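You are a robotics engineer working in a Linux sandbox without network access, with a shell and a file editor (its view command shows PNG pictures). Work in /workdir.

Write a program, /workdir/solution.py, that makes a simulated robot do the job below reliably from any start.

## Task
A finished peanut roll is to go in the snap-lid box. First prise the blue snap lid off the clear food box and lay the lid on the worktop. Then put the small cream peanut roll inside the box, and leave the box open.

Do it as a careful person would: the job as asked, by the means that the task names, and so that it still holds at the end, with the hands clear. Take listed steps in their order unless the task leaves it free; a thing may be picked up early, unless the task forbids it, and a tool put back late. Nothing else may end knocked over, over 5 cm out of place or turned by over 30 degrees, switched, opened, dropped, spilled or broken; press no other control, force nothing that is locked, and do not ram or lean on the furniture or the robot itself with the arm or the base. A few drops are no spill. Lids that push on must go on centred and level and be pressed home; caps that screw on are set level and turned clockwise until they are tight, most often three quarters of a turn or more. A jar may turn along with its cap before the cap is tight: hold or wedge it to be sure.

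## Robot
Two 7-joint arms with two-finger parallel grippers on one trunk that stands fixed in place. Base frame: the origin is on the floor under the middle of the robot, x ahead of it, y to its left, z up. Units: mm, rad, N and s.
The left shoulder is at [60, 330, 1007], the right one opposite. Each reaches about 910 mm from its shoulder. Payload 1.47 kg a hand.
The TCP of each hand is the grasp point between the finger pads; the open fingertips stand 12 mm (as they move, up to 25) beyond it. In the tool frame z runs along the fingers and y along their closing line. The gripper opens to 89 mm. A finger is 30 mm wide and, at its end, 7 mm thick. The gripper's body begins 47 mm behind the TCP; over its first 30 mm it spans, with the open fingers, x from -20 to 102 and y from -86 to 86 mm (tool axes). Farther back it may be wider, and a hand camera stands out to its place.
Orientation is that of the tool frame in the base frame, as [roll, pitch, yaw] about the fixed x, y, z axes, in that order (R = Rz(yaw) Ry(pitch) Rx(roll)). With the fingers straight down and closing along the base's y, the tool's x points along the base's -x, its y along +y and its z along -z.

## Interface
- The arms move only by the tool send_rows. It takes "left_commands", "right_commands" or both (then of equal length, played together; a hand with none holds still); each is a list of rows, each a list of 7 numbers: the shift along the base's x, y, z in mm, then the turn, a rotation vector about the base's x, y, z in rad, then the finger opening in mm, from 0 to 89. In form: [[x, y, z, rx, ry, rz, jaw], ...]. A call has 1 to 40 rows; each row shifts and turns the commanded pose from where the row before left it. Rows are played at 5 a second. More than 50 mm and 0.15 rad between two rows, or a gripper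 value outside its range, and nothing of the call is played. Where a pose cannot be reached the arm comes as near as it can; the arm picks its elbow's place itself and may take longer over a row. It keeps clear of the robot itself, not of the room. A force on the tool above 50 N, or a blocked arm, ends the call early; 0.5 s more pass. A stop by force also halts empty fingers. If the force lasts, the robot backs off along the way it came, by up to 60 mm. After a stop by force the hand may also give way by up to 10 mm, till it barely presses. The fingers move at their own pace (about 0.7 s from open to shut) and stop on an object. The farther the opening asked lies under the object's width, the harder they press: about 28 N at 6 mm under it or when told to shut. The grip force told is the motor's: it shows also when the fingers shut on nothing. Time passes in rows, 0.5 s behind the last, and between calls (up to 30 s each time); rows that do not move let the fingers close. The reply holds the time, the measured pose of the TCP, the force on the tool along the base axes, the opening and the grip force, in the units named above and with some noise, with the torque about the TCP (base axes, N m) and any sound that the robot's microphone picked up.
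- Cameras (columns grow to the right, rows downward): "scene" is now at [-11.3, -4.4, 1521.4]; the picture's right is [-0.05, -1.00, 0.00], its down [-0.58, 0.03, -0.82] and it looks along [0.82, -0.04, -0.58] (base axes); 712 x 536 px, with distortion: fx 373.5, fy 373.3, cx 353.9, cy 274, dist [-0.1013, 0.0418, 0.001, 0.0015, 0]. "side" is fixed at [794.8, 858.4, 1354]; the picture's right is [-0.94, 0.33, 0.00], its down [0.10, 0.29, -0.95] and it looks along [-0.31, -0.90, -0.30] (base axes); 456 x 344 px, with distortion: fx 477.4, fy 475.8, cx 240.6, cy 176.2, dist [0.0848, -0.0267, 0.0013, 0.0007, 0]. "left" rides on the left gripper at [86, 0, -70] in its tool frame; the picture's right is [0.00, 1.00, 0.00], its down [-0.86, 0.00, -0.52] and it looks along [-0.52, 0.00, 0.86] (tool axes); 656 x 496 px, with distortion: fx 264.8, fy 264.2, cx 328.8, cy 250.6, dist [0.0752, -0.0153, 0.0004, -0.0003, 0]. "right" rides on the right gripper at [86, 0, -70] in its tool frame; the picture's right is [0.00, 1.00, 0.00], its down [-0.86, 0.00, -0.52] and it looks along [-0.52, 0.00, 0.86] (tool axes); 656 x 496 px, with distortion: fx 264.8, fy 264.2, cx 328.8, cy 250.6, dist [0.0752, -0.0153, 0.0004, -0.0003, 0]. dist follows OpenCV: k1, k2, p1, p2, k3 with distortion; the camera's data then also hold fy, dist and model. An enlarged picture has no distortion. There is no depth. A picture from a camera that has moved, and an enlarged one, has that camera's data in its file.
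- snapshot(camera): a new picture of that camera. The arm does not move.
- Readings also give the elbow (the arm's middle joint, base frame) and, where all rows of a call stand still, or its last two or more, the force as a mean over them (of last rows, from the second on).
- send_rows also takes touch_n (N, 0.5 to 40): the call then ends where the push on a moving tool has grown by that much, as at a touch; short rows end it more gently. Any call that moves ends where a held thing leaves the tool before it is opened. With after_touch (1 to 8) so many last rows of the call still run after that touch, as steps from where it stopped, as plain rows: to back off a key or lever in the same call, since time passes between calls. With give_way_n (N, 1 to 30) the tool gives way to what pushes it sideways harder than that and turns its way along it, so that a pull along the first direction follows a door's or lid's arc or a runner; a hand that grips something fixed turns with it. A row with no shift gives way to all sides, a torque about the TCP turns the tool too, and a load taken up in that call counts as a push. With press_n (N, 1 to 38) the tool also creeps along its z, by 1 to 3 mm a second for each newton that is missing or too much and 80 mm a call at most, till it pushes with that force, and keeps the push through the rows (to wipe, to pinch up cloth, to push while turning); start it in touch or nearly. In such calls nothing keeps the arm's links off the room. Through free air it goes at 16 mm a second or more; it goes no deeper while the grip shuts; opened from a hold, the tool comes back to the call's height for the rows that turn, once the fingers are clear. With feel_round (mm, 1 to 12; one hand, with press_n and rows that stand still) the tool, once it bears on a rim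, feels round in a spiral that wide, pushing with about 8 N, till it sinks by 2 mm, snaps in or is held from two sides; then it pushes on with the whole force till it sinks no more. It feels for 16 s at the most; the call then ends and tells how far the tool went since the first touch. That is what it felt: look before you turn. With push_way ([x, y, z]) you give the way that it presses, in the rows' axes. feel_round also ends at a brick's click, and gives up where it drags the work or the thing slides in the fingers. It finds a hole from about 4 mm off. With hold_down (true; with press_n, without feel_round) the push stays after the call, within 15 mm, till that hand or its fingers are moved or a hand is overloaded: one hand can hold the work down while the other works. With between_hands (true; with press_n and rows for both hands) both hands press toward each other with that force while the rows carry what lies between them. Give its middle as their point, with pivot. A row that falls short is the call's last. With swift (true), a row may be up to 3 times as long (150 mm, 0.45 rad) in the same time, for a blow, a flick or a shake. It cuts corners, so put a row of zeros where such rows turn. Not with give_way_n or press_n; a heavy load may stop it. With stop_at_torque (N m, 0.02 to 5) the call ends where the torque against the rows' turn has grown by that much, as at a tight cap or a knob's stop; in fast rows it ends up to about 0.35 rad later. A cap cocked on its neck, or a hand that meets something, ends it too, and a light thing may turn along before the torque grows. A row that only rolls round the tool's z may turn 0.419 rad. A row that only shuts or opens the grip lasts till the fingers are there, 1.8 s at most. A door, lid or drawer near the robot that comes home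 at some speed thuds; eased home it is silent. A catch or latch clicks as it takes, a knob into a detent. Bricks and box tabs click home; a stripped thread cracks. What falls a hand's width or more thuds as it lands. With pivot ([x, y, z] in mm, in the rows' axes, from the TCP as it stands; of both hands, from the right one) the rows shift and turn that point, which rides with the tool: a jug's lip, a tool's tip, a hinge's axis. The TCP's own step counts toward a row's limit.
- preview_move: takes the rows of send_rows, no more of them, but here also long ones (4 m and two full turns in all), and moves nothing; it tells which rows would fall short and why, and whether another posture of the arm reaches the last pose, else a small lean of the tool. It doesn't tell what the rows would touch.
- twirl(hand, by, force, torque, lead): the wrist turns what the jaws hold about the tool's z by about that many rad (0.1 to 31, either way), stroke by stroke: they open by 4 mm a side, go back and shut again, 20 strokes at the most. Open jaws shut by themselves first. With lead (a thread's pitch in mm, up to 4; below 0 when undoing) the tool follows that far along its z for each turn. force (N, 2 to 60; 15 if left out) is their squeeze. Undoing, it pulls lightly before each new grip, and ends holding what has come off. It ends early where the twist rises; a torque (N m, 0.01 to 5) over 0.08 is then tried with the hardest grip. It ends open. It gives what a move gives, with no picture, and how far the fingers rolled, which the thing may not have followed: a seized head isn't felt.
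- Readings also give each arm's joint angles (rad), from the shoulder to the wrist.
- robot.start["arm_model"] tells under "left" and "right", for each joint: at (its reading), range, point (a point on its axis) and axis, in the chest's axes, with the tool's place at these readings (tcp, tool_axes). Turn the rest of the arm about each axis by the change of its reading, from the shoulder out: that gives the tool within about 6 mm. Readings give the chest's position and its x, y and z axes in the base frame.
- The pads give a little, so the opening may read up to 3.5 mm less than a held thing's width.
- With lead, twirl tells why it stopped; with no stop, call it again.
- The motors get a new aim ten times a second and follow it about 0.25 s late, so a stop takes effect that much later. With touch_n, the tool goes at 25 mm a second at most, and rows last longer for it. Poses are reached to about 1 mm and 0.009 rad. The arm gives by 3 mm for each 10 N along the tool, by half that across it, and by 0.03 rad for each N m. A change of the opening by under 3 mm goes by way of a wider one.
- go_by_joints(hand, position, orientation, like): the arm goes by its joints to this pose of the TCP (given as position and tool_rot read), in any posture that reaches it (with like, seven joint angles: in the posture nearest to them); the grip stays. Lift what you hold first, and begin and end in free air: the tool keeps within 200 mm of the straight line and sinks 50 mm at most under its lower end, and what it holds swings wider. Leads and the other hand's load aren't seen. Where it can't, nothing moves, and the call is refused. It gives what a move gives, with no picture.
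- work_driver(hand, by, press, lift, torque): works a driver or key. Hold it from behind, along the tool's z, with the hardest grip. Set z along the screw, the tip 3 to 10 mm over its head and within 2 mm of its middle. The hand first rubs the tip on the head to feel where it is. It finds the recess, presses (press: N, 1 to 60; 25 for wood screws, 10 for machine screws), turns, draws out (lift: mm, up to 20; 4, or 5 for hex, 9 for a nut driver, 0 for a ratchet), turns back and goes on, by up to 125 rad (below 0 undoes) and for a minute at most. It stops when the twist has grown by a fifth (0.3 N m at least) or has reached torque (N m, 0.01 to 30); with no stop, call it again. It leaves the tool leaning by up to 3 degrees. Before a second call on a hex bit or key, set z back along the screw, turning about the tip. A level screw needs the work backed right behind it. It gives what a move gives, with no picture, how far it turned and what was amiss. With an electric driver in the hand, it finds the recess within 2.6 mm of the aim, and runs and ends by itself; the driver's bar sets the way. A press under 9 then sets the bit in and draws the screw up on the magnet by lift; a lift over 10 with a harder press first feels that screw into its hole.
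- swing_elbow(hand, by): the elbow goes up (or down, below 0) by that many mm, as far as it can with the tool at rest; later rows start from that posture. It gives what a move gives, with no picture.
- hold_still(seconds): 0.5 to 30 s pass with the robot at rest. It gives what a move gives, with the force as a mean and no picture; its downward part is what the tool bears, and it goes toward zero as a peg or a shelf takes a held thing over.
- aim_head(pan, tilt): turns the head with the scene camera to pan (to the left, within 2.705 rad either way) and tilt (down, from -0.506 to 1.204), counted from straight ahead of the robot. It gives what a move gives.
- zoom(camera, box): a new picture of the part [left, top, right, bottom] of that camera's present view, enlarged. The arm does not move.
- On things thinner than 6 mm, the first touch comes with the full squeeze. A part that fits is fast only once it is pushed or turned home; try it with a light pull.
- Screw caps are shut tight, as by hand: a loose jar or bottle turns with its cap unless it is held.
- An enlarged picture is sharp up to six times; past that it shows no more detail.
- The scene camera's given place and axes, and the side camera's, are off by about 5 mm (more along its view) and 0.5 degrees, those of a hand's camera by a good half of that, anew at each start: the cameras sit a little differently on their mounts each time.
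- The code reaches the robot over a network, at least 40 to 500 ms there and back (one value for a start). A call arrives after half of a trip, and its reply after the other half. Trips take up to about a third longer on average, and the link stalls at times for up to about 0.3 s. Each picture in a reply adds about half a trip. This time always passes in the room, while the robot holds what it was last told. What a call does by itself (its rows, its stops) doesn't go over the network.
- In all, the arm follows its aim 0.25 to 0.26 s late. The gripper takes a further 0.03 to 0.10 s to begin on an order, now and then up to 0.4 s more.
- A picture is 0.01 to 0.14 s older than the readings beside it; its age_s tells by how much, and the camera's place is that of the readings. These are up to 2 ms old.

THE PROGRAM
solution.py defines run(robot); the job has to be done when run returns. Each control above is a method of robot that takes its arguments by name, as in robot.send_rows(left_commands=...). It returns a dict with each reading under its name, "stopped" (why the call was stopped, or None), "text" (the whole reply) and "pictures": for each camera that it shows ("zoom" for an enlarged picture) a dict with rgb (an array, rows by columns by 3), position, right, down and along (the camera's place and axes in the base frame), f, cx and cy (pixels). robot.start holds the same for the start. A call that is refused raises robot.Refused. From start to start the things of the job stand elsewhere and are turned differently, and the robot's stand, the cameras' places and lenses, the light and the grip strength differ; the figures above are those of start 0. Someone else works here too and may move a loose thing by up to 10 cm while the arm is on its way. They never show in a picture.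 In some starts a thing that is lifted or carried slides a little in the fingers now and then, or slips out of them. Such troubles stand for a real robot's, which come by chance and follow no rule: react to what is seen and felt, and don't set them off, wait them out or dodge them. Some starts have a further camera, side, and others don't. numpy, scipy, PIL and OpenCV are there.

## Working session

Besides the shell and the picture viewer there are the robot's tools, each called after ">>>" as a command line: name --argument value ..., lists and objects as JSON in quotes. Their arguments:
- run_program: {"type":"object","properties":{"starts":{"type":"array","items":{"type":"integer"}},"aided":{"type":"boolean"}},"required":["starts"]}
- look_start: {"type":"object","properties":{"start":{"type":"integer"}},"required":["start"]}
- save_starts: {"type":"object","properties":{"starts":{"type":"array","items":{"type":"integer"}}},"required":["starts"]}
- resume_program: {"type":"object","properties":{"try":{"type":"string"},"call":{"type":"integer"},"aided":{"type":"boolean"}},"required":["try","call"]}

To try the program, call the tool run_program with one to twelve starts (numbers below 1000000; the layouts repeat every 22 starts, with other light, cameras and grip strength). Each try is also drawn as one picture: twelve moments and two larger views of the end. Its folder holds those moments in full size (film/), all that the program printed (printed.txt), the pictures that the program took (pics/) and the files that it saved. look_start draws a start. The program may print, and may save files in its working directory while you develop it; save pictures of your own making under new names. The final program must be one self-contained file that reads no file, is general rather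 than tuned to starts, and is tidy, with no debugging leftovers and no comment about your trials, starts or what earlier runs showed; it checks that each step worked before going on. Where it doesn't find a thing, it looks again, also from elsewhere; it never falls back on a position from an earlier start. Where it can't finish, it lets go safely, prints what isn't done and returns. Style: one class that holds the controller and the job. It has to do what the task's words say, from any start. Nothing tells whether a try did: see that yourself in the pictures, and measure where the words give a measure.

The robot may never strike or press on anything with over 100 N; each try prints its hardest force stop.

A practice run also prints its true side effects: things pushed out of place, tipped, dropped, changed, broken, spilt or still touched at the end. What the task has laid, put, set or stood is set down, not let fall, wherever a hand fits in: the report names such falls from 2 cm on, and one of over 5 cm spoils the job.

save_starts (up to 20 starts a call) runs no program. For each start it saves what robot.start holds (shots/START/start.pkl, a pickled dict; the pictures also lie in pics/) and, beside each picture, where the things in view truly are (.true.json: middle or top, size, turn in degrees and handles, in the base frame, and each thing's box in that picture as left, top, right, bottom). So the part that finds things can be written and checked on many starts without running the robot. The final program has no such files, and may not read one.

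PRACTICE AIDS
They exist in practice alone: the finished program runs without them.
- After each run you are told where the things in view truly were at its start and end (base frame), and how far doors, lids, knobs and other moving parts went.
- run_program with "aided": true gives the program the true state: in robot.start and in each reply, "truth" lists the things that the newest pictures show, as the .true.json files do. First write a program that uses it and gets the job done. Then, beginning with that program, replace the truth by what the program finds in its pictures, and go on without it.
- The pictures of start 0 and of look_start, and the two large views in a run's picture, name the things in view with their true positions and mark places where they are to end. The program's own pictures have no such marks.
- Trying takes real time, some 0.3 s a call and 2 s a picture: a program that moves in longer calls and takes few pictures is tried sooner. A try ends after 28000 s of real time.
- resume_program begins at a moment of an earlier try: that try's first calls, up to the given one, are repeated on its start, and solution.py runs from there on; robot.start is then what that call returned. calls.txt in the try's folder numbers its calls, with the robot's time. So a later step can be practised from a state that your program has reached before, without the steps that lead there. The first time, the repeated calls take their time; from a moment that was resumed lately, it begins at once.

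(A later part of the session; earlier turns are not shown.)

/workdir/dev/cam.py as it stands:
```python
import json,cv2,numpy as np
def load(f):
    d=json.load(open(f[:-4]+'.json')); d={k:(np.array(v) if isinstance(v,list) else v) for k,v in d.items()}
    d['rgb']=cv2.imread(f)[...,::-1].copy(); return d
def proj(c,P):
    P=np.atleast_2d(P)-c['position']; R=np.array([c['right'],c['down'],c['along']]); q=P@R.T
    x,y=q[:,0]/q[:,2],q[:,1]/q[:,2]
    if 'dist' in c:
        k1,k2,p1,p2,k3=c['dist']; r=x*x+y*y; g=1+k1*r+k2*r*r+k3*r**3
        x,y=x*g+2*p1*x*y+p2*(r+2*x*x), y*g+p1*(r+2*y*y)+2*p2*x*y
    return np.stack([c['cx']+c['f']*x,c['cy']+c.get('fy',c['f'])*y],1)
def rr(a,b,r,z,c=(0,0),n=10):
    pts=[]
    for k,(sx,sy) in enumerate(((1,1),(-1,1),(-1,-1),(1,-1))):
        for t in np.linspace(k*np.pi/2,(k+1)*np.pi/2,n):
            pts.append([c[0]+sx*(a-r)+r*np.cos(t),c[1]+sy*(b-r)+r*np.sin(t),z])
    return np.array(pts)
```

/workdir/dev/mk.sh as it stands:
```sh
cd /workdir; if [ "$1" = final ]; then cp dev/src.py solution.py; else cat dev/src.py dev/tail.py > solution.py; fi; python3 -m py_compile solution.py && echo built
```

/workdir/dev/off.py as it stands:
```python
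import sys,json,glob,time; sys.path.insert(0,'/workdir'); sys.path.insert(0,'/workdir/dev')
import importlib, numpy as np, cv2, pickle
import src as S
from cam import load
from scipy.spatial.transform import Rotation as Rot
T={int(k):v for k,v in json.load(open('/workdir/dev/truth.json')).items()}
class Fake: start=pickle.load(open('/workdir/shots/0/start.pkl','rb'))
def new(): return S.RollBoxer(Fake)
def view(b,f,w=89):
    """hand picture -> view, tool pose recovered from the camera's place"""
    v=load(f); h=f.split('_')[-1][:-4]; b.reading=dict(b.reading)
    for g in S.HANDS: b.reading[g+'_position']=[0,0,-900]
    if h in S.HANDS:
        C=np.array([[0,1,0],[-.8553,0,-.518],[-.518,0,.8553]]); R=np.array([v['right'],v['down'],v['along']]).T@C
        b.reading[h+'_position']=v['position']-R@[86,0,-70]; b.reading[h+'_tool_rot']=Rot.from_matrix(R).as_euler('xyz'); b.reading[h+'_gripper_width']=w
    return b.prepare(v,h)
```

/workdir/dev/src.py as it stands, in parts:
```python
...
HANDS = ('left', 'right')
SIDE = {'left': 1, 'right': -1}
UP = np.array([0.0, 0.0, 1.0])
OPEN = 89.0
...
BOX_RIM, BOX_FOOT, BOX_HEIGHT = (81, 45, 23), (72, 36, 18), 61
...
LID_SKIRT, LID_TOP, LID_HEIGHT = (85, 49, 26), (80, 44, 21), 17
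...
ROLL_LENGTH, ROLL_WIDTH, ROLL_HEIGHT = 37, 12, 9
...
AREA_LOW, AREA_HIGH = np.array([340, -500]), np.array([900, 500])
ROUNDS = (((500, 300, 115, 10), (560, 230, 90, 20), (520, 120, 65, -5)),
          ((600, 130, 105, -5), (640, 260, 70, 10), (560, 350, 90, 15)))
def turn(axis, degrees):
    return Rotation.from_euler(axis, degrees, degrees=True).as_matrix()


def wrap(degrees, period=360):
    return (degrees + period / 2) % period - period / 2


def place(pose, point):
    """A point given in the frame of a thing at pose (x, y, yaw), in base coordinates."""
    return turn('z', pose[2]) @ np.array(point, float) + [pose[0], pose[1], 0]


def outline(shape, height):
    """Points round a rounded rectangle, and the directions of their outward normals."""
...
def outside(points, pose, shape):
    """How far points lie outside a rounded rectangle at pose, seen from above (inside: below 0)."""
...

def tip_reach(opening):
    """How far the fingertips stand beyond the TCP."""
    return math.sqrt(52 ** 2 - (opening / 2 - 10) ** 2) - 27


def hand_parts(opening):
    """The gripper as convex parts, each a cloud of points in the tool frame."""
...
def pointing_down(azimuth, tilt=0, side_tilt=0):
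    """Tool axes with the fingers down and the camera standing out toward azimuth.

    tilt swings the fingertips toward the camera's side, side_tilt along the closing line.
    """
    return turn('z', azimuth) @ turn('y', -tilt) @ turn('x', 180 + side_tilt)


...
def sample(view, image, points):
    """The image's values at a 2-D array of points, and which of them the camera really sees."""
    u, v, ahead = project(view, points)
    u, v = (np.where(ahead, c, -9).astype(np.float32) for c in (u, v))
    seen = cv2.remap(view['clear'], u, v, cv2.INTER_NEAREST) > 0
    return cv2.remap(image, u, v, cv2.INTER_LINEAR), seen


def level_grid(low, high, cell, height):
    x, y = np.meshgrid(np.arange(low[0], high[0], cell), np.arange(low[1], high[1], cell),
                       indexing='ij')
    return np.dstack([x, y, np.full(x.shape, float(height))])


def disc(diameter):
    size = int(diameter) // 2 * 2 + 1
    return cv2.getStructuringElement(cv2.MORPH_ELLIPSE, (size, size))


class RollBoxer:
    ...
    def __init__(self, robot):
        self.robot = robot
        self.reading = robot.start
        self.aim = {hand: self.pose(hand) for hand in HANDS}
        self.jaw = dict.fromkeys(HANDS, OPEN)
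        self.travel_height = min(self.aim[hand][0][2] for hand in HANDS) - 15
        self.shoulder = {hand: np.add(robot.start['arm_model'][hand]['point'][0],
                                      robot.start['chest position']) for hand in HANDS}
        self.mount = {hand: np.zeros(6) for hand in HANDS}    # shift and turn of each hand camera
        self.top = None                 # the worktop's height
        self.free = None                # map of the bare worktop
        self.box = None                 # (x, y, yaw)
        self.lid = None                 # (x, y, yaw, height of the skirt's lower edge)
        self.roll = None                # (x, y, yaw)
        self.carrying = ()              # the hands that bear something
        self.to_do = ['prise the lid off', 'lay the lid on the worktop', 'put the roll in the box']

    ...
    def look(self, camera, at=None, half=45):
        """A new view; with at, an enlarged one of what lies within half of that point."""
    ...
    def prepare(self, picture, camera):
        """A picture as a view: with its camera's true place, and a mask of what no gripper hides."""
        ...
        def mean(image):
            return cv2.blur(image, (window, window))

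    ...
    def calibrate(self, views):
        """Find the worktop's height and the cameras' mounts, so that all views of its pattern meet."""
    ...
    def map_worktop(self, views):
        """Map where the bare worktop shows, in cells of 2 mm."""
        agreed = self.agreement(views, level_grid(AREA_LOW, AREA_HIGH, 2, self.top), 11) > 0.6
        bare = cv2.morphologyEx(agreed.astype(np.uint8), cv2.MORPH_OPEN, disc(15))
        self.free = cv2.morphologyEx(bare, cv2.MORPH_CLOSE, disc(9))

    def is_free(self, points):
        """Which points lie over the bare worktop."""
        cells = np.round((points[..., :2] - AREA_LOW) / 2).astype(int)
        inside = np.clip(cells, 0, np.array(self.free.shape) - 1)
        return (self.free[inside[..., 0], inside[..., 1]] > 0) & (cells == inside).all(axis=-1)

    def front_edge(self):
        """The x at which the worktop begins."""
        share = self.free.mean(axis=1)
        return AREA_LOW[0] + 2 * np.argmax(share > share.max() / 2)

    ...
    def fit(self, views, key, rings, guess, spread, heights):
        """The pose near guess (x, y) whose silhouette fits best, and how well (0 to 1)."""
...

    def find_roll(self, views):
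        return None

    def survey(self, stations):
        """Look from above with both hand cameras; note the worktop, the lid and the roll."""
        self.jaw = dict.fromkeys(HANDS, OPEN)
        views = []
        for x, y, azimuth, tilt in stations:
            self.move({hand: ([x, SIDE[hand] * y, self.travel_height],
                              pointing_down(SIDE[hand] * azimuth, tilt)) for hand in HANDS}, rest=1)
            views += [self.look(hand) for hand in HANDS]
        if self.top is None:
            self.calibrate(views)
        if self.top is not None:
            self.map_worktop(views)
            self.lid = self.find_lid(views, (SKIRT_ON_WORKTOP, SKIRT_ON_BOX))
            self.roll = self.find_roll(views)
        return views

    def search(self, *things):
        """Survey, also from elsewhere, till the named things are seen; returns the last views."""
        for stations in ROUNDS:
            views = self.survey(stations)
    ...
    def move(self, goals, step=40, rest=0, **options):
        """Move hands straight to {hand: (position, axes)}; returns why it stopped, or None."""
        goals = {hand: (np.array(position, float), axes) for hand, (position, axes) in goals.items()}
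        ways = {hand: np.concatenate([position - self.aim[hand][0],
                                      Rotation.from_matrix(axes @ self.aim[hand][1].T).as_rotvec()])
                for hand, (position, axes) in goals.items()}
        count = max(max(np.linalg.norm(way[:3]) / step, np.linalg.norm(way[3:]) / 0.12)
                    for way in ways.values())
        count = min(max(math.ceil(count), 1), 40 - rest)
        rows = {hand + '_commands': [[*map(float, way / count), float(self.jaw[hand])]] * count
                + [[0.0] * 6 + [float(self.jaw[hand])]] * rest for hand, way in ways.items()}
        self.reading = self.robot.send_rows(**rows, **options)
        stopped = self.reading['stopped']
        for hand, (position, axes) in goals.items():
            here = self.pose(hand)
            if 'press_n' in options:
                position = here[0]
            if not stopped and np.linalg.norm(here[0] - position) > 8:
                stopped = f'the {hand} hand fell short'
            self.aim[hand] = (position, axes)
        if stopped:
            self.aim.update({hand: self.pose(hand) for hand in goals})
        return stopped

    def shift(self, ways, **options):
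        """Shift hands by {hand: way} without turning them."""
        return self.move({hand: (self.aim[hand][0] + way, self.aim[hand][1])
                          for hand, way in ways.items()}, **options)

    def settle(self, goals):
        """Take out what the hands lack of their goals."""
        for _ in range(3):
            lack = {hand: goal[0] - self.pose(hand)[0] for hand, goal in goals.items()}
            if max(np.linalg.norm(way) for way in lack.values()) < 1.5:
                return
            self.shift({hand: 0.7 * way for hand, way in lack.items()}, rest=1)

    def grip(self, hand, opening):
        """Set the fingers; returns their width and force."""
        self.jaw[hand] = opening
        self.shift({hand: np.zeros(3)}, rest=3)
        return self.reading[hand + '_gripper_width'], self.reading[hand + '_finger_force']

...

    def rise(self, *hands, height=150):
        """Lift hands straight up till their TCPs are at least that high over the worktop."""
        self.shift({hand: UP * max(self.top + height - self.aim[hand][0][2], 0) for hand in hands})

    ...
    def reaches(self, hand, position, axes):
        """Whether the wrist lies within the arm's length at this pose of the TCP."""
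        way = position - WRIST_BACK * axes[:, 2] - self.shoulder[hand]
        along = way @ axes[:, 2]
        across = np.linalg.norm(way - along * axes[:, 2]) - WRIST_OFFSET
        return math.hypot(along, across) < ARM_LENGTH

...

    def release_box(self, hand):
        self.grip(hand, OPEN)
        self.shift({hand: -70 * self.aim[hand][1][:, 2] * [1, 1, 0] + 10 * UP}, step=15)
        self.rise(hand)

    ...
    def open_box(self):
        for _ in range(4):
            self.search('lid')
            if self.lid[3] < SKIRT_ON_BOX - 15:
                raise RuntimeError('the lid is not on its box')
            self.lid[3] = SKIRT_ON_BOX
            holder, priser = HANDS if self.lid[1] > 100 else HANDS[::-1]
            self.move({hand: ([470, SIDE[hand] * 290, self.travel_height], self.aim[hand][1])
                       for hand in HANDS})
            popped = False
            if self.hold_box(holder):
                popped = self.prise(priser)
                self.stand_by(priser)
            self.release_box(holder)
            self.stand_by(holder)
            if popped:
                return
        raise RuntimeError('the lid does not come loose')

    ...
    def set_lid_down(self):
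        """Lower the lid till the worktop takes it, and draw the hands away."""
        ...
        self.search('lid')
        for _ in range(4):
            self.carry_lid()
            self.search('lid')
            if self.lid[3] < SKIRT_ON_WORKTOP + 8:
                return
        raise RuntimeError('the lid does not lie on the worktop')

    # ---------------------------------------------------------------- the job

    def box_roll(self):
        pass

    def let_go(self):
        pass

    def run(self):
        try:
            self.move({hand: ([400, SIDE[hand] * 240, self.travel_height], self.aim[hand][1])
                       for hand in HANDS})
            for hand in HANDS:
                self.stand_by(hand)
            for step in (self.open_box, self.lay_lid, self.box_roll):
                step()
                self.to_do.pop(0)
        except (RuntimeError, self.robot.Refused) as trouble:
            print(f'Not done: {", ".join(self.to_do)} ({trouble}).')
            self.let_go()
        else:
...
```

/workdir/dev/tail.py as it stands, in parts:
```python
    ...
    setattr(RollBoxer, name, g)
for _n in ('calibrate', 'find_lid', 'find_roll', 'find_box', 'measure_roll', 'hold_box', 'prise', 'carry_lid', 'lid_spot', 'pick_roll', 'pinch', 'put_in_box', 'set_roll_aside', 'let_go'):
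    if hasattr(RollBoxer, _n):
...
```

View /workdir/dev/m.jpg

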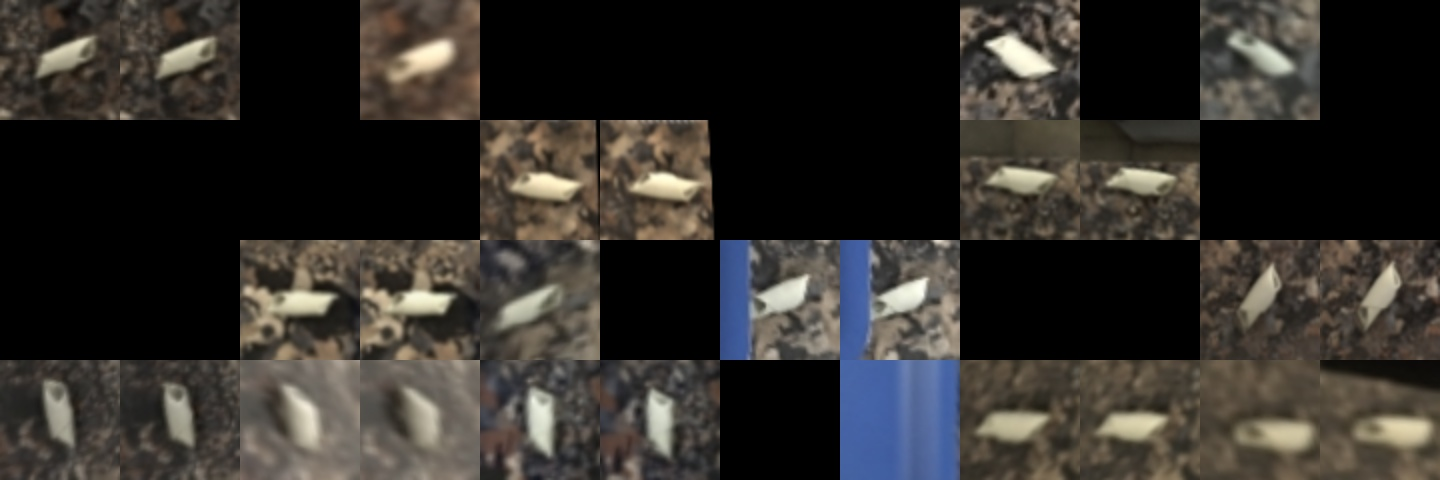

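```bash
cd /workdir/dev && python3 - <<'E'
s=open('src.py').read()
s=s.replace('''    def find_roll(self, views):
        return None
''','''    def find_box(self, views):
        """The open box's pose (x, y, yaw) near its last one, or None: its walls veil the dark specks."""
        centre = place(self.box, (0, 0, self.top))
        around = level_grid(self.box[:2] - 170, self.box[:2] + 170, 4, self.top)
        for view in views:
            size = 9 * view['f'] / np.linalg.norm(centre - view['position'])
            darkest = cv2.morphologyEx(view['rgb'][..., 2], cv2.MORPH_OPEN, disc(size))
            values, seen = sample(view, darkest, around)
            usual = np.median(values[seen & self.is_free(around)]) if seen.any() else 255
            view['veil'] = np.clip(darkest / (usual + 1) - 1.2, 0, 1).astype(np.float32)
        rings = [outline(BOX_FOOT, 1), outline(BOX_RIM, BOX_HEIGHT - 1)]
        pose, quality = self.fit(views, 'veil', rings, self.box, 120, (0,))
        return pose[:3] if quality > 0.3 else None

    def find_roll(self, views, near=None, half=45):
        """The roll's pose (x, y, yaw): the palest cream bar of its size, or None."""
        cell = 1 if near is None else half / 150
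        low, high = (AREA_LOW, AREA_HIGH) if near is None else (near[:2] - half, near[:2] + half)
        grid = level_grid(low, high, cell, self.top + ROLL_HEIGHT / 2 if near is None else near[2])
        free = self.is_free(grid)
        layers = []
        for view in views:
            colours, seen = sample(view, view['rgb'], grid)
            ground = seen & free if (seen & free).sum() > 2000 else seen
            _, green, blue = np.moveaxis(colours / (colours[ground].mean(axis=0) + 1), 2, 0)
            layers.append(seen * (green - 3 * np.maximum(blue - 1.08 * green, 0)))
        cream = np.sort(np.nan_to_num(layers), axis=0)[-min(len(views), 2)].astype(np.float32)
        solid = cv2.morphologyEx(cream, cv2.MORPH_OPEN, disc(4 / cell))
        narrow = solid - cv2.morphologyEx(solid, cv2.MORPH_OPEN, np.ones((int(21 / cell),) * 2))
        score = cv2.GaussianBlur(narrow, (0, 0), 4 / cell)
        if near is None:
            score *= np.minimum(cv2.blur(free.astype(np.float32), (91, 91)) / 0.4, 1)
        for _ in range(6):
            peak = np.unravel_index(score.argmax(), score.shape)
            if score[peak] < 0.7:
                break
            score[np.linalg.norm(grid - grid[peak], axis=2) < 20] = 0
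            close = np.linalg.norm(grid - grid[peak], axis=2) < 6
            bright = (solid > 0.74 * np.percentile(solid[close], 80)).astype(np.uint8)
            labels = cv2.connectedComponents(bright)[1]
            blob = grid[labels == np.bincount(labels[close], bright[close]).argmax()][:, :2]
            yaw = min(range(-90, 90), key=lambda a: np.ptp(blob @ turn('z', a)[:2, 1]))
            local = blob @ turn('z', yaw)[:2, :2]
            length, width = np.ptp(local, axis=0)
            middle = turn('z', yaw)[:2, :2] @ (local.min(axis=0) + local.max(axis=0)) / 2
            known = any(np.linalg.norm(middle - spot) < 15 for spot in self.not_roll)
            if abs(length - ROLL_LENGTH) < 15 and abs(width - ROLL_WIDTH) < 6 and not known:
                return np.array([*middle, yaw])
        return None
''')
s=s.replace("""        self.carrying = ()  ""","""        self.not_roll = []              # places where a closer look showed no roll
        self.carrying = ()  """)
open('src.py','w').write(s)
E
cat > t8.py <<'E'
from off import *
from src import *
import src
for s in (0,2,6,7,8,10,11,13,15,16,17,19):
    b=new(); V=[view(b,f'/workdir/runs/011_start{s}/pics/{n}.png',0) for n in ('007_left','010_left','008_right','011_right')]
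    b.top=870; b.map_worktop(V); t=time.time(); r=b.find_roll(V)
    print(s,None if r is None else ((r[:2]-T[s]['roll'][:2]).round(1),wrap(r[2]-T[s]['ryaw'],180)),round(time.time()-t,1))
fs=sorted(f for f in glob.glob('/workdir/runs/012_start0/pics/*.png') if '/000_' not in f)
b=new(); V=[view(b,f) for f in fs[-6:]]; b.calibrate(V); b.map_worktop(V); print(b.top,b.mount,b.find_roll(V))
b.box=np.array([650,-120,0.]); t=time.time(); print(b.find_box(V),time.time()-t)
rings = [outline(BOX_FOOT, 1), outline(BOX_RIM, BOX_HEIGHT - 1)]
print(b.fit(V,'veil',rings,b.box,120,(0,)))
for v in V: print(b.fit([v],'veil',rings,b.box,120,(0,)))
cv2.imwrite('m.jpg',np.vstack([np.hstack([v['rgb'][...,::-1] for v in V[1::2]]),np.hstack([np.dstack([v['veil']*255]*3) for v in V[1::2]])]))
for n in ('100','104'):
    v=b.prepare(load(f'/workdir/runs/009_start0/pics/{n}_zoom.png'),'zoom'); print(b.find_roll([v],np.array([505,75,875.])))
E
python3 t8.py 2>&1 | tail -30
```

```text
[ WARN:0@25.844] global loadsave.cpp:1063 imwrite_ Unsupported depth image for selected encoder is fallbacked to CV_8U.
0 (array([-2.2,  1.4]), np.float64(5.0)) 0.8
2 None 1.0
6 (array([ 212.4, -215.9]), np.float64(71.0)) 0.6
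7 (array([ 263.3, -539.7]), np.float64(23.0)) 0.7
8 (array([1.9, 3.6]), np.float64(0.0)) 0.6
10 (array([-0.3,  0.4]), np.float64(2.0)) 0.7
11 None 1.1
13 (array([-2.1,  3.2]), np.float64(3.0)) 0.7
15 (array([-4. ,  1.3]), np.float64(2.0)) 0.8
16 (array([-2.1,  1.1]), np.float64(3.0)) 0.8
17 (array([-0.5, -0.5]), np.float64(-1.0)) 0.6
19 (array([3.5, 3.3]), np.float64(-9.0)) 0.7
870.4872032633128 {'left': array([-1.50899826,  0.08767499,  0.20508236, -0.00314907, -0.0044138 ,
       -0.00390271]), 'right': array([ 1.42395875e+00,  1.24854989e+00, -8.61239330e-01, -7.45317330e-04,
        5.28440872e-04,  4.85204540e-03])} [493.68327676  64.39709038 -72.        ]
None 2.3426830768585205
(array([ 601., -180.,    0.,    0.]), np.float64(0.2369749602548319))
(array([ 763. , -175. ,   24.5,    0. ]), np.float64(0.47820040384928386))
(array([591.,   2.,   0.,   0.]), np.float64(0.21814360157135995))
(array([ 638., -160.,    0.,    0.]), np.float64(0.5027596155802408))
(array([ 601. , -179.5,    0. ,    0. ]), np.float64(0.26756203969319664))
(array([ 601.5, -188.5,    1. ,    0. ]), np.float64(0.17416183621275658))
(array([ 532.5, -178.5,  -87.5,    0. ]), np.float64(0.16088544804116953))
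[509.3199467   72.06066758 -67.        ]
[508.55994635  70.76408415 -68.        ]
```

View /workdir/dev/m.jpg

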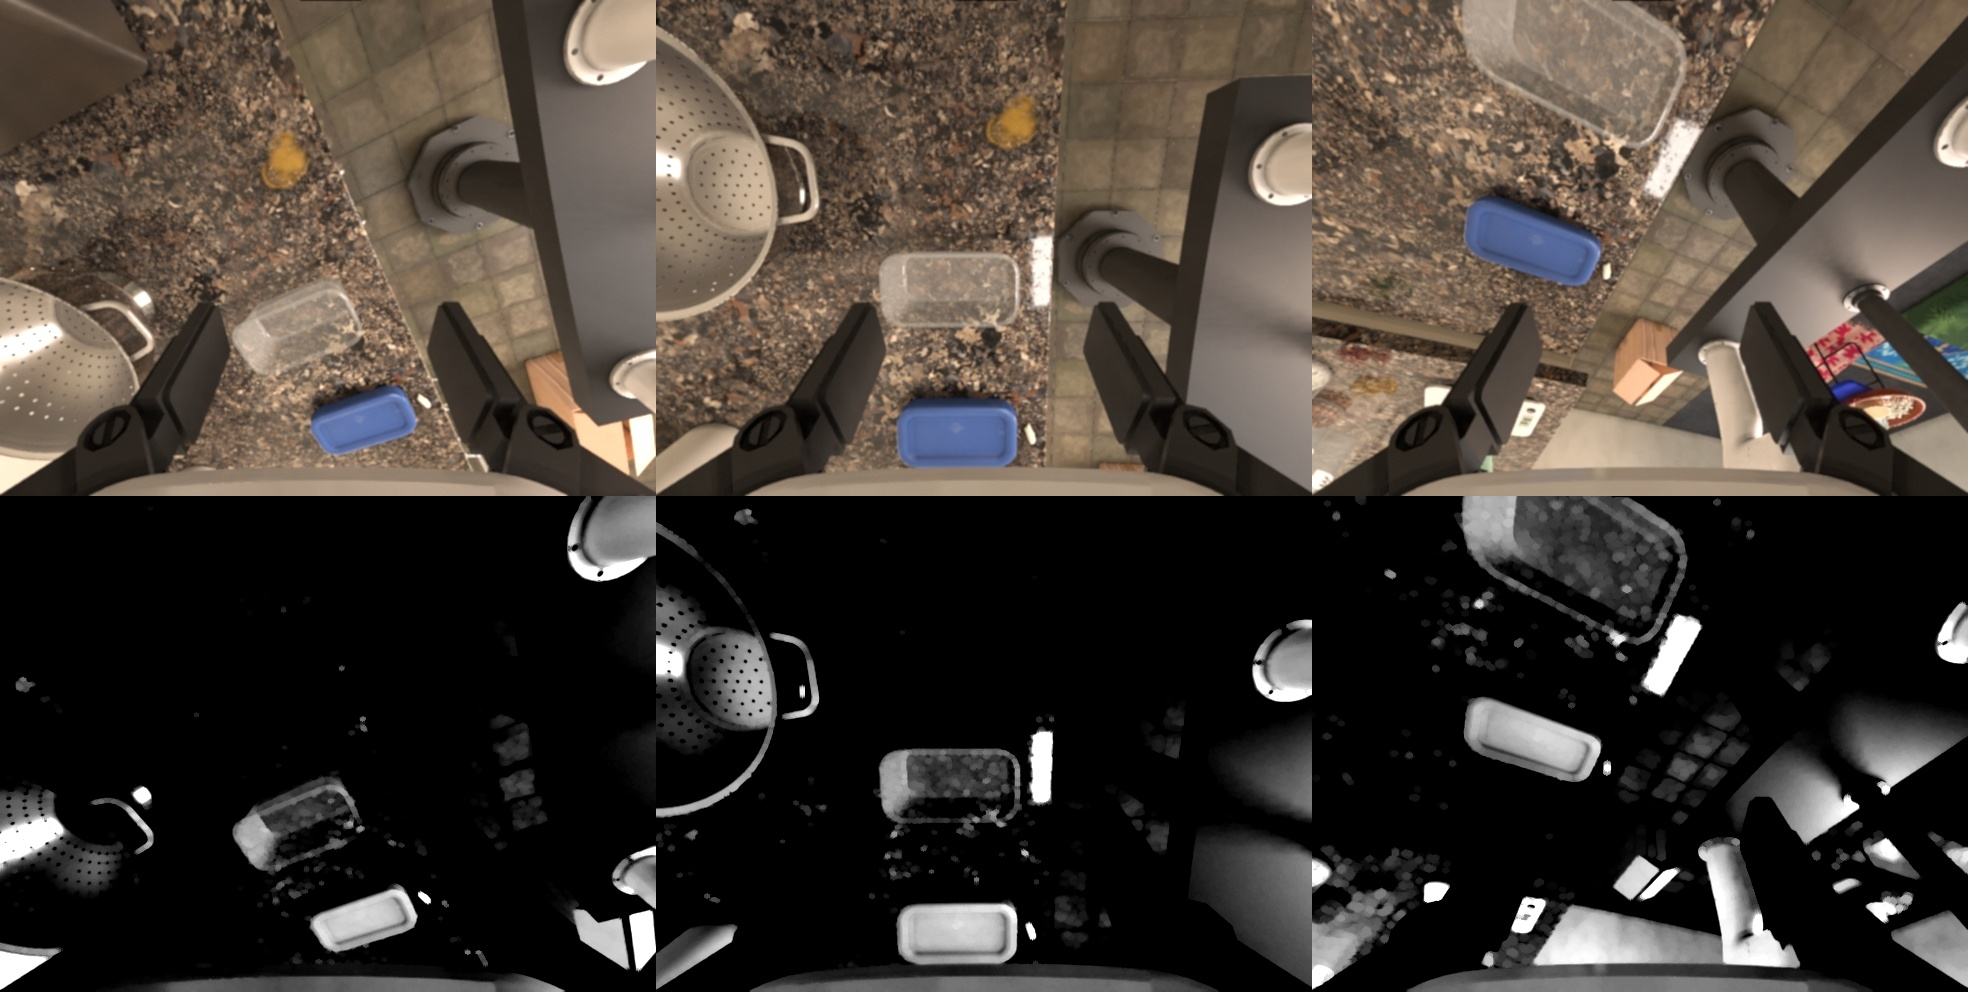

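```bash
cd /workdir/dev && python3 - <<'E'
s=open('src.py').read()
def rep(a,b,n=1):
    global s
    assert s.count(a)>=1,a
    s=s.replace(a,b)
rep("""view['rgb'][..., 2], cv2.MORPH_OPEN, disc(size))
            values, seen = sample(view, darkest, around)
            usual = np.median(values[seen & self.is_free(around)]) if seen.any() else 255
            view['veil'] = np.clip(darkest / (usual + 1) - 1.2, 0, 1).astype(np.float32)
        rings = [outline(BOX_FOOT, 1), outline(BOX_RIM, BOX_HEIGHT - 1)]
        pose, quality = self.fit(views, 'veil', rings, self.box, 120, (0,))
        return pose[:3] if quality > 0.3 else None
""","""view['rgb'].min(axis=2), cv2.MORPH_OPEN, disc(size))
            values, seen = sample(view, darkest, around)
            seen &= self.is_free(around)
            ratio = darkest / (np.median(values[seen]) + 1 if seen.any() else 255)
            view['veil'] = np.clip((ratio - 1.05) / 0.5, 0, 1).astype(np.float32)
        rings = [outline(BOX_FOOT, 1), outline(BOX_RIM, BOX_HEIGHT - 1)]
        for spread in (8, 120):
            pose, quality = self.fit(views, 'veil', rings, self.box, spread, (0,))
            if quality > 0.3:
                return pose[:3]
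        return None
""")
a=s.index("            bright = (solid > 0.74"); b=s.index("        return None\n\n    def survey")
s=s[:a]+'''            for share in (0.74, 0.85):
                bright = (solid > share * np.percentile(solid[close], 80)).astype(np.uint8)
                labels = cv2.connectedComponents(bright)[1]
                blob = grid[labels == np.bincount(labels[close], bright[close]).argmax()][:, :2]
                pose, length, width = narrowest(blob)
                if (abs(length - ROLL_LENGTH) < 15 and abs(width - ROLL_WIDTH) < 6
                        and all(np.linalg.norm(pose[:2] - spot) > 15 for spot in self.not_roll)):
                    return pose
'''+s[b:]
rep('''def tip_reach(opening):''','''def narrowest(points):
    """The pose (x, y, yaw), length and width of the narrowest rectangle round points."""
    yaw = min(range(-90, 90), key=lambda angle: np.ptp(points @ turn('z', angle)[:2, 1]))
    axes = turn('z', yaw)[:2, :2]
    local = points @ axes
    return np.append(axes @ (local.min(axis=0) + local.max(axis=0)) / 2, yaw), *np.ptp(local, axis=0)


def tip_reach(opening):''')
rep('''            self.roll = self.find_roll(views)
        return views
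''','''            self.roll = self.find_roll(views)
            if self.roll is None and self.lid is not None:
                on_lid = place(self.lid, (0, 0, self.top + self.lid[3] + LID_HEIGHT))
                self.roll = self.find_roll(views, on_lid, 90)
        return views
''')
rep('''        for hand, (position, axes) in goals.items():
            here = self.pose(hand)
            if 'press_n' in options:
                position = here[0]
            if not stopped and np.linalg.norm(here[0] - position) > 8:
                stopped = f'the {hand} hand fell short'
            self.aim[hand] = (position, axes)
        if stopped:
            self.aim.update({hand: self.pose(hand) for hand in goals})
        return stopped
''','''        for hand, (position, axes) in goals.items():
            true_position, true_axes = self.pose(hand)
            if Rotation.from_matrix(true_axes @ axes.T).magnitude() > 0.04:
                axes = true_axes
            if stopped or 'press_n' in options:
                position = true_position
            elif np.linalg.norm(true_position - position) > 8:
                position, stopped = true_position, f'the {hand} hand fell short'
            self.aim[hand] = (position, axes)
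        return stopped
''')
rep('''    def rise(self, *hands''','''    def wrist_roll(self, hand, position, axes):
        """Where the camera stands out, in degrees from straight away from the shoulder."""
        x, y, _ = position - self.shoulder[hand]
        return wrap(math.degrees(math.atan2(axes[1, 0], axes[0, 0]) - math.atan2(y, x)))

    def swivel(self, hand, position, axes):
        """Move a hand that points down, turning it the way round that its wrist allows."""
        start, start_axes = self.aim[hand]
        angle = self.wrist_roll(hand, position, axes) - self.wrist_roll(hand, start, start_axes)
        halfway = ((start + position) / 2, turn('z', angle / 2) @ start_axes)
        return (abs(angle) > 120 and self.move({hand: halfway})) or self.move({hand: (position, axes)}, rest=1)

    def rise(self, *hands''')
rep('''    def box_roll(self):
        pass

    def let_go(self):
        pass
''','''    def let_go(self):
        """Set down whatever is carried, open the hands and lift them clear."""
        try:
            if self.carrying == HANDS:
                self.set_lid_down()
            elif self.carrying:
                self.lower_roll(self.carrying[0], -UP, self.pose(self.carrying[0])[0][2] - self.top)
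            if self.top is not None:
                for hand in HANDS:
                    if self.aim[hand][1][2, 2] > -0.6 and self.aim[hand][0][2] < self.top + 70:
                        self.back_off(hand)
                self.rise(*HANDS)
        except self.robot.Refused as refusal:
            print(f'The hands could not be drawn back ({refusal}).')
''')
rep('''    def release_box(self, hand):
        self.grip(hand, OPEN)
''','''    def back_off(self, hand):
        """Draw a hand that lies low back from the box, opening it if it holds, and lift it."""
        if self.reading[hand + '_gripper_width'] > 10:
            self.grip(hand, OPEN)
''')
rep("self.release_box(holder)","self.back_off(holder)")
rep('''    # ---------------------------------------------------------------- the job
''','''    # ---------------------------------------------------------------- putting the roll in

    def clearance(self, points):
        """The least distance of points from the open box's walls and from the laid lid."""
        height = points[:, 2] - self.top
        share = np.clip(height / BOX_HEIGHT, 0, 1)
        from_rim = outside(points, self.box, BOX_RIM)
        within = -(from_rim + 5) * share - (outside(points, self.box, BOX_FOOT) + 2) * (1 - share)
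        from_box = np.max([from_rim, within, height - BOX_HEIGHT], axis=0)
        from_lid = np.maximum(outside(points, self.lid, LID_SKIRT), height - self.lid[3] - LID_HEIGHT)
        return min(from_box.min(), from_lid.min())

    def floor(self, point):
        """The height of what a thing at this point would lie on: the box, the lid or the worktop."""
        if outside(point, self.box, BOX_RIM) < -5:
            return self.top + 2
        if outside(point, self.lid, LID_SKIRT) < 0:
            return self.top + self.lid[3] + LID_HEIGHT - 5
        return self.top

    def grasp_pose(self, roll, angle, tilt, side_tilt, opening):
        """The pose with the fingertips down round the roll, the camera at angle to its axis."""
        axes = pointing_down(roll[2] + angle, tilt, side_tilt)
        position = place(roll, (0, 0, 0)) - axes @ (-tilt / 4, 0, tip_reach(opening) - ROLL_HEIGHT / 2)
        position[2] = self.floor(roll) - (np.vstack(hand_parts(opening)[:2]) @ axes[2]).min()
        return position, axes

    def choose_grasp(self, roll):
        """The best (cost, hand, the roll's width between the fingers, angles for grasp_pose)."""
        delivers = {hand: self.box_pose(hand, ROLL_WIDTH) is not None for hand in HANDS}
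        choices = []
        for angle in (0, 90, 180, 270):
            width = ROLL_LENGTH if angle % 180 else ROLL_WIDTH
            cloud = np.vstack(hand_parts(width + 16))
            side_tilts = (0,) if angle % 180 else (0, 6, -6, 12, -12)
            for tilt, side_tilt in itertools.product(range(-24, 25, 8), side_tilts):
                position, axes = self.grasp_pose(roll, angle, tilt, side_tilt, width + 16)
                points = cloud @ axes.T + position
                known = (self.is_free(points) | (points[:, 0] < self.front_edge() + 40)
                         | (outside(points, self.box, BOX_RIM) < 40)
                         | (outside(points, self.lid, LID_SKIRT) < 30))
                cost = (abs(tilt) + 2 * abs(side_tilt) + 70 * (width > ROLL_WIDTH)
                        + 15 * max(9 - self.clearance(points), 0) + 200 * (1 - known.mean()))
                for hand in HANDS:
                    wrist = self.wrist_roll(hand, position, axes)
                    if abs(wrist) < 145 and all(self.reaches(hand, position + UP * up, axes)
                                                for up in (0, 85)):
                        awkward = 0.03 * abs(wrist - SIDE[hand] * 60) - 0.02 * SIDE[hand] * roll[1]
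                        choices.append((cost + awkward + 70 * (not delivers[hand]),
                                        hand, width, (angle, tilt, side_tilt)))
        return min(choices, default=None)

    def pinch(self, hand, width):
        """Shut the fingers step by step till they just bear on the roll."""
        for opening in np.arange(width + 1, width - 5, -0.6):
            if self.grip(hand, opening)[1] > 1.5:
                return True
        return False

    def roll_is_held(self, hand):
        return self.reading[hand + '_finger_force'] > 0.6

    def pick_roll(self):
        """Take the roll up; returns the hand that holds it, or None."""
        choice = self.choose_grasp(self.roll)
        if choice is None:
            raise RuntimeError('the roll is out of reach')
        _, hand, width, angles = choice
        other = HANDS[1 - HANDS.index(hand)]
        self.move({other: ([450, SIDE[other] * 380, self.travel_height], pointing_down(SIDE[other] * 90))})
        self.jaw[hand] = opening = width + 16
        position, axes = self.grasp_pose(self.roll, *angles, opening)
        self.swivel(hand, position + UP * 150, axes)
        for up in (75, 45):
            if self.move({hand: (position + UP * up, axes)}, step=10, rest=1, touch_n=4):
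                return None
            middle = place(self.roll, (0, 0, self.floor(self.roll) + ROLL_HEIGHT / 2))
            roll = self.find_roll([self.look(hand, middle)], middle)
            if roll is None:
                self.not_roll.append(self.roll[:2])
            if roll is None or np.linalg.norm(roll[:2] - self.roll[:2]) > 15:
                return None
            roll[2] = self.roll[2] + wrap(roll[2] - self.roll[2], 180)
            self.roll = roll
            position, axes = self.grasp_pose(roll, *angles, opening)
        self.move({hand: (position + UP * 16, axes)}, step=10)
        self.settle({hand: (position + UP * 16, axes)})
        touched = self.shift({hand: -20 * UP}, step=1.5, touch_n=2)
        if self.pose(hand)[0][2] > position[2] + 4.5:
            return None
        sinks = 8 * abs(math.sin(math.radians(angles[2])))
        self.jaw[hand] = width + 6
        self.shift({hand: UP * ((1.2 if touched else 0) - sinks)})
        if self.pinch(hand, width):
            self.carrying = (hand,)
            if not self.shift({hand: 15 * UP}, step=5, rest=1) and self.roll_is_held(hand):
                return hand
            self.lower_roll(hand, -UP, self.pose(hand)[0][2] - position[2] - 1)
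        self.grip(hand, opening)
        return None

    def lower_roll(self, hand, way, distance):
        """Lower the roll that far along way, or till it touches; let it go and draw back."""
        start = self.aim[hand][0]
        if distance < 15 or not self.shift({hand: way * (distance - 12)}, step=8, touch_n=3):
            if self.shift({hand: way * min(distance, 12)}, step=1.5, touch_n=2):
                self.shift({hand: -1.5 * way})
        self.grip(hand, self.jaw[hand] + 9)
        self.carrying = ()
        self.move({hand: (start, self.aim[hand][1])}, step=10)

    def box_pose(self, hand, width):
        """The best pose of a hand with its fingertips just over the box's floor, or None."""
        tip = np.array([0, 0, tip_reach(width)])
        roll = [tip + (x, 0, -3) for x in (-ROLL_LENGTH / 2 - 3, ROLL_LENGTH / 2 + 3)]
        cloud = np.vstack(hand_parts(width + 8) + roll)
        choices = []
        for angle, tilt, side_tilt, crossing in itertools.product(
                (90, -90), range(-21, 22, 7), range(-12, 13, 6), (30, 45, 60)):
            axes = pointing_down(self.box[2] + angle, tilt, side_tilt)
            position = place(self.box, (0, 0, 0)) + axes[:, 2] * crossing - axes @ tip
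            position[2] = self.top + 4 - (cloud @ axes[2]).min()
            wrist = self.wrist_roll(hand, position, axes)
            if abs(wrist) < 150 and all(self.reaches(hand, position - back * axes[:, 2], axes)
                                        for back in (0, 85)):
                room = self.clearance(cloud @ axes.T + position)
                swivel = abs(wrist - self.wrist_roll(hand, *self.aim[hand]))
                cost = abs(tilt) + 1.5 * abs(side_tilt) - 4 * min(room, 12) + 0.05 * swivel
                if room > 5:
                    choices.append((cost, position, axes))
        return min(choices, key=lambda choice: choice[0])[1:] if choices else None

    def put_in_box(self, hand):
        """Carry the roll low to the box, lift it over the rim and set it down inside."""
        position, axes = self.aim[hand]
        cloud = np.vstack(hand_parts(ROLL_WIDTH)) @ axes.T + position
        way = place(self.box, (0, 0, position[2])) - position
        share = 0
        while share < 0.9 and self.clearance(cloud + (share + 0.05) * way) > 18 and all(
                self.reaches(hand, position + (share + 0.05) * way + UP * up, axes) for up in (0, 70)):
            share += 0.05
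        for leg in (share * way, UP * (self.top + BOX_HEIGHT + 18 - cloud[:, 2].min())):
            if self.shift({hand: leg}, step=15) or not self.roll_is_held(hand):
                return False
        for _ in range(4):
            goal = self.box_pose(hand, ROLL_WIDTH)
            if goal is None:
                return False
            position, axes = goal
            depth = (BOX_HEIGHT + 14) / -axes[2, 2]
            above = position - depth * axes[:, 2]
            if self.swivel(hand, above, axes) or not self.roll_is_held(hand):
                return False
            box = self.find_box([self.look(hand)])
            if box is None:
                return False
            change, self.box = box - self.box, box
            if np.linalg.norm(change[:2]) < 5 and abs(wrap(change[2], 180)) < 5:
                self.settle({hand: (above + np.append(change[:2], 0), axes)})
                self.lower_roll(hand, axes[:, 2], depth)
                return True
        return False

    def set_roll_aside(self, hand):
        """Set the roll down on bare worktop, where it is better placed for a new grip."""
        position, axes = self.aim[hand]
        cloud = np.vstack(hand_parts(self.jaw[hand] + 9)) @ axes.T
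        low = self.top + 1.5 - cloud[:, 2].min()
        patch = level_grid((-35, -35), (36, 36), 10, 0).reshape(-1, 3)
        spots = [spot for spot in level_grid(AREA_LOW, AREA_HIGH, 15, low).reshape(-1, 3)
                 if self.is_free(spot + patch).all() and outside(spot, self.box, BOX_RIM) > 85
                 and outside(spot, self.lid, LID_SKIRT) > 50 and self.reaches(hand, spot, axes)
                 and spot[0] > self.front_edge() + 50]
        middle = place(self.box, (-50, 0, low))
        spot = min(spots, default=np.append(position[:2], low),
                   key=lambda spot: np.linalg.norm(spot - position) + 1.5 * np.linalg.norm(spot - middle))
        level = np.append(spot[:2], position[2])
        if min(self.clearance(cloud + point) for point in np.linspace(position, level, 30)) < 4:
            level[2] = max(level[2], low + BOX_HEIGHT + 12)
            self.move({hand: (np.append(position[:2], level[2]), axes)}, step=15)
        self.move({hand: (level, axes)}, step=15)
        self.lower_roll(hand, -UP, self.aim[hand][0][2] - low)

    def roll_in_box(self):
        """Look into the box from above; whether the roll lies in it."""
        hand = 'left' if self.box[1] > 0 else 'right'
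        other = HANDS[1 - HANDS.index(hand)]
        self.jaw[hand] = OPEN
        self.swivel(other, np.array([450, SIDE[other] * 380, self.travel_height]),
                    pointing_down(SIDE[other] * 90))
        for dx in (-25, -70):
            self.swivel(hand, place(self.box, (dx, -SIDE[hand] * 45, self.top + 170)),
                        pointing_down(self.box[2] + SIDE[hand] * 90, 15))
            middle = place(self.box, (0, 0, self.floor(self.box) + ROLL_HEIGHT / 2))
            roll = self.find_roll([self.look(hand, middle, 100)], middle, 80)
            if roll is not None and outside(roll, self.box, BOX_FOOT) < 0:
                return True
        return False

    def box_roll(self):
        for _ in range(8):
            box = self.find_box(self.search('lid', 'roll'))
            if box is None:
                box = self.find_box(self.survey(ROUNDS[1]))
            if box is None:
                raise RuntimeError('cannot see the open box')
            self.box = box
            hand = self.pick_roll()
            if hand and not (self.jaw[hand] < ROLL_WIDTH + 5 and self.put_in_box(hand)):
                if self.roll_is_held(hand):
                    self.set_roll_aside(hand)
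                self.carrying = ()
            self.rise(*HANDS)
            if hand and self.roll_in_box():
                return
        raise RuntimeError('the roll is not in the box')

    # ---------------------------------------------------------------- the job
''')
rep('''            self.move({hand: ([x, SIDE[hand] * y, self.travel_height],
                              pointing_down(SIDE[hand] * azimuth, tilt)) for hand in HANDS}, rest=1)
''','''            goals = {hand: (np.array([x, SIDE[hand] * y, self.travel_height]),
                            pointing_down(SIDE[hand] * azimuth, tilt)) for hand in HANDS}
            for hand in HANDS:
                if abs(self.wrist_roll(hand, *goals[hand]) - self.wrist_roll(hand, *self.aim[hand])) > 120:
                    self.swivel(hand, *goals[hand])
            self.move(goals, rest=1)
''')
open('src.py','w').write(s)
E
sed -i "s/'measure_roll',/'choose_grasp', 'roll_in_box',/" tail.py; sh mk.sh; python3 t8.py 2>&1 | tail -24 | cut -c1-150
```

```text
built
2 (array([ 164.2, -545.7]), np.float64(-54.0)) 1.1
6 (array([ 212.4, -215.9]), np.float64(71.0)) 0.9
7 (array([ 263.3, -539.7]), np.float64(23.0)) 1.1
8 (array([1.9, 3.6]), np.float64(0.0)) 1.0
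10 (array([-0.3,  0.4]), np.float64(2.0)) 1.0
11 None 1.5
13 (array([-2.1,  3.2]), np.float64(3.0)) 1.0
15 (array([-4. ,  1.3]), np.float64(2.0)) 0.9
16 (array([-2.1,  1.1]), np.float64(3.0)) 1.0
17 (array([-0.5, -0.5]), np.float64(-1.0)) 0.9
19 (array([3.5, 3.3]), np.float64(-9.0)) 0.9
870.4872032633128 {'left': array([-1.50899826,  0.08767499,  0.20508236, -0.00314907, -0.0044138 ,
       -0.00390271]), 'right': array([ 1.42395875e+00,  1.24854989e+00, -8.61239330e-01, -7.45317330e-04,
        5.28440872e-04,  4.85204540e-03])} [493.68327676  64.39709038 -72.        ]
[ 6.015e+02 -1.805e+02  5.000e-01] 3.733356237411499
(array([ 6.015e+02, -1.805e+02,  5.000e-01,  0.000e+00]), np.float64(0.6207000732421875))
(array([ 775.5, -167.5,   25.5,    0. ]), np.float64(0.4410659154256185))
(array([ 6.010e+02, -1.805e+02, -5.000e-01,  0.000e+00]), np.float64(0.4934378985700936))
(array([ 6.505e+02, -1.595e+02,  5.000e-01,  0.000e+00]), np.float64(0.5147668765141413))
(array([ 601.5, -180. ,    1. ,    0. ]), np.float64(0.6492162068684896))
(array([ 601. , -181.5,    0. ,    0. ]), np.float64(0.5181906773493841))
(array([ 6.015e+02, -1.810e+02, -5.000e-01,  0.000e+00]), np.float64(0.6872042780337126))
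[509.3199467   72.06066758 -67.        ]
[508.55994635  70.76408415 -68.        ]
```

>>> run_program --starts '[0,2,17]' --aided true

```text
start 0: the program ran to its end; ended at 417 s after 230 calls; force stops 0; side effects: none; picture: runs/013_start0/film.png
truly, at the start (base frame, mm): food box middle [600.0, -177.0, 900.0], turned 0.0 degrees; frying cupboard worktop top [758.0, -280.0, 870.0], turned -90.0 degrees; dropped peanut roll middle [511.0, 70.0, 875.0], turned 111.0 degrees; lid middle [600.0, -177.0, 929.0], turned 0.0 degrees; kitchen scale tare button middle [512.0, 445.0, 929.0], slid to -0.0 (shut 0.0, open 2.0)
truly, at the end (base frame, mm): food box middle [601.0, -178.0, 900.0], turned 0.0 degrees; frying cupboard worktop top [758.0, -280.0, 870.0], turned -90.0 degrees; dropped peanut roll middle [611.0, -189.0, 879.0], turned 91.0 degrees; lid middle [662.0, 2.0, 888.0], turned 0.0 degrees; kitchen scale tare button middle [512.0, 445.0, 929.0], slid to -0.0 (shut 0.0, open 2.0); kitchen scale middle [598.0, 500.0, 919.0], turned -90.0 degrees; colander middle [850.0, -300.0, 932.0], turned 0.0 degrees; mint green bowl middle [598.0, 760.0, 944.0], turned 0.0 degrees
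truly, parts that move: kitchen scale tare button slides from 0 (shut) to 2 (open) mm: -0 at the start, -0 to -0 on the way, -0 at the end; deep fryer heat dial turns from 270 (shut) to 0 (open) degrees: 270 at the start, 270 to 270 on the way, 270 at the end; left frying cupboard door turns from 0 (shut) to 108 (open) degrees: 0 at the start, 0 to 0 on the way, 0 at the end
Not done: put the roll in the box (the roll is not in the box).

start 2: the program ran to its end; ended at 310 s after 206 calls; force stops 0; side effects: none; picture: runs/013_start2/film.png
truly, at the start (base frame, mm): food box middle [650.0, 47.0, 900.0], turned 0.0 degrees; frying cupboard worktop top [808.0, -230.0, 870.0], turned -90.0 degrees; dropped peanut roll middle [702.0, 324.0, 875.0], turned 2.0 degrees; lid middle [650.0, 47.0, 929.0], turned 0.0 degrees; kitchen scale tare button middle [562.0, 495.0, 929.0], slid to -0.0 (shut 0.0, open 2.0)
truly, at the end (base frame, mm): food box middle [653.0, 45.0, 900.0], turned 1.0 degrees; frying cupboard worktop top [808.0, -230.0, 870.0], turned -90.0 degrees; dropped peanut roll middle [652.0, 45.0, 879.0], turned -89.0 degrees; lid middle [625.0, -155.0, 888.0], turned 0.0 degrees; deep fryer heat dial middle [641.0, -655.0, 960.0], turned to 270.0 degrees (shut 270.0, open 0.0); colander middle [900.0, -250.0, 932.0], turned 0.0 degrees; fryer basket middle [742.0, -590.0, 1023.0], turned -90.0 degrees
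truly, parts that move: kitchen scale tare button slides from 0 (shut) to 2 (open) mm: -0 at the start, -0 to -0 on the way, -0 at the end; deep fryer heat dial turns from 270 (shut) to 0 (open) degrees: 270 at the start, 270 to 270 on the way, 270 at the end; left frying cupboard door turns from 0 (shut) to 108 (open) degrees: 0 at the start, 0 to 0 on the way, 0 at the end; top sink unit drawer slides from 0 (shut) to 475 (open) mm: 0 at the start, 0 to 0 on the way, 0 at the end
Done: the lid lies on the worktop and the roll is in the open box.

start 17: the program ran to its end; ended at 331 s after 219 calls; force stops 0; side effects: fryer is still touched; picture: runs/013_start17/film.png
truly, at the start (base frame, mm): food box middle [527.0, -50.0, 900.0], turned 0.0 degrees; frying cupboard worktop top [758.0, -280.0, 870.0], turned -90.0 degrees; dropped peanut roll middle [507.0, 35.0, 875.0], turned -179.0 degrees; lid middle [527.0, -50.0, 929.0], turned 0.0 degrees; kitchen scale tare button middle [512.0, 445.0, 929.0], slid to -0.0 (shut 0.0, open 2.0)
truly, at the end (base frame, mm): food box middle [528.0, -46.0, 900.0], turned -1.0 degrees; frying cupboard worktop top [758.0, -280.0, 870.0], turned -90.0 degrees; dropped peanut roll middle [509.0, 35.0, 875.0], turned -177.0 degrees; fryer basket middle [692.0, -640.0, 1023.0], turned -90.0 degrees; deep fryer middle [758.0, -640.0, 970.0], turned -90.0 degrees; deep fryer cord middle [974.0, -451.0, 904.0]; colander middle [850.0, -300.0, 932.0], turned 0.0 degrees; kitchen scale tare button middle [512.0, 445.0, 929.0], slid to -0.0 (shut 0.0, open 2.0); deep fryer plug middle [1045.0, -360.0, 1070.0], turned -90.0 degrees; kitchen scale middle [598.0, 500.0, 919.0], turned -90.0 degrees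; lid middle [577.0, -277.0, 888.0], turned -2.0 degrees
truly, parts that move: kitchen scale tare button slides from 0 (shut) to 2 (open) mm: -0 at the start, -0 to -0 on the way, -0 at the end; left frying cupboard door turns from 0 (shut) to 108 (open) degrees: 0 at the start, 0 to 0 on the way, 0 at the end
solution.py:382: RuntimeWarning: Mean of empty slice.
  _, green, blue = np.moveaxis(colours / (colours[ground].mean(axis=0) + 1), 2, 0)
  ret = um.true_divide(
Not done: put the roll in the box (the roll is not in the box).
```

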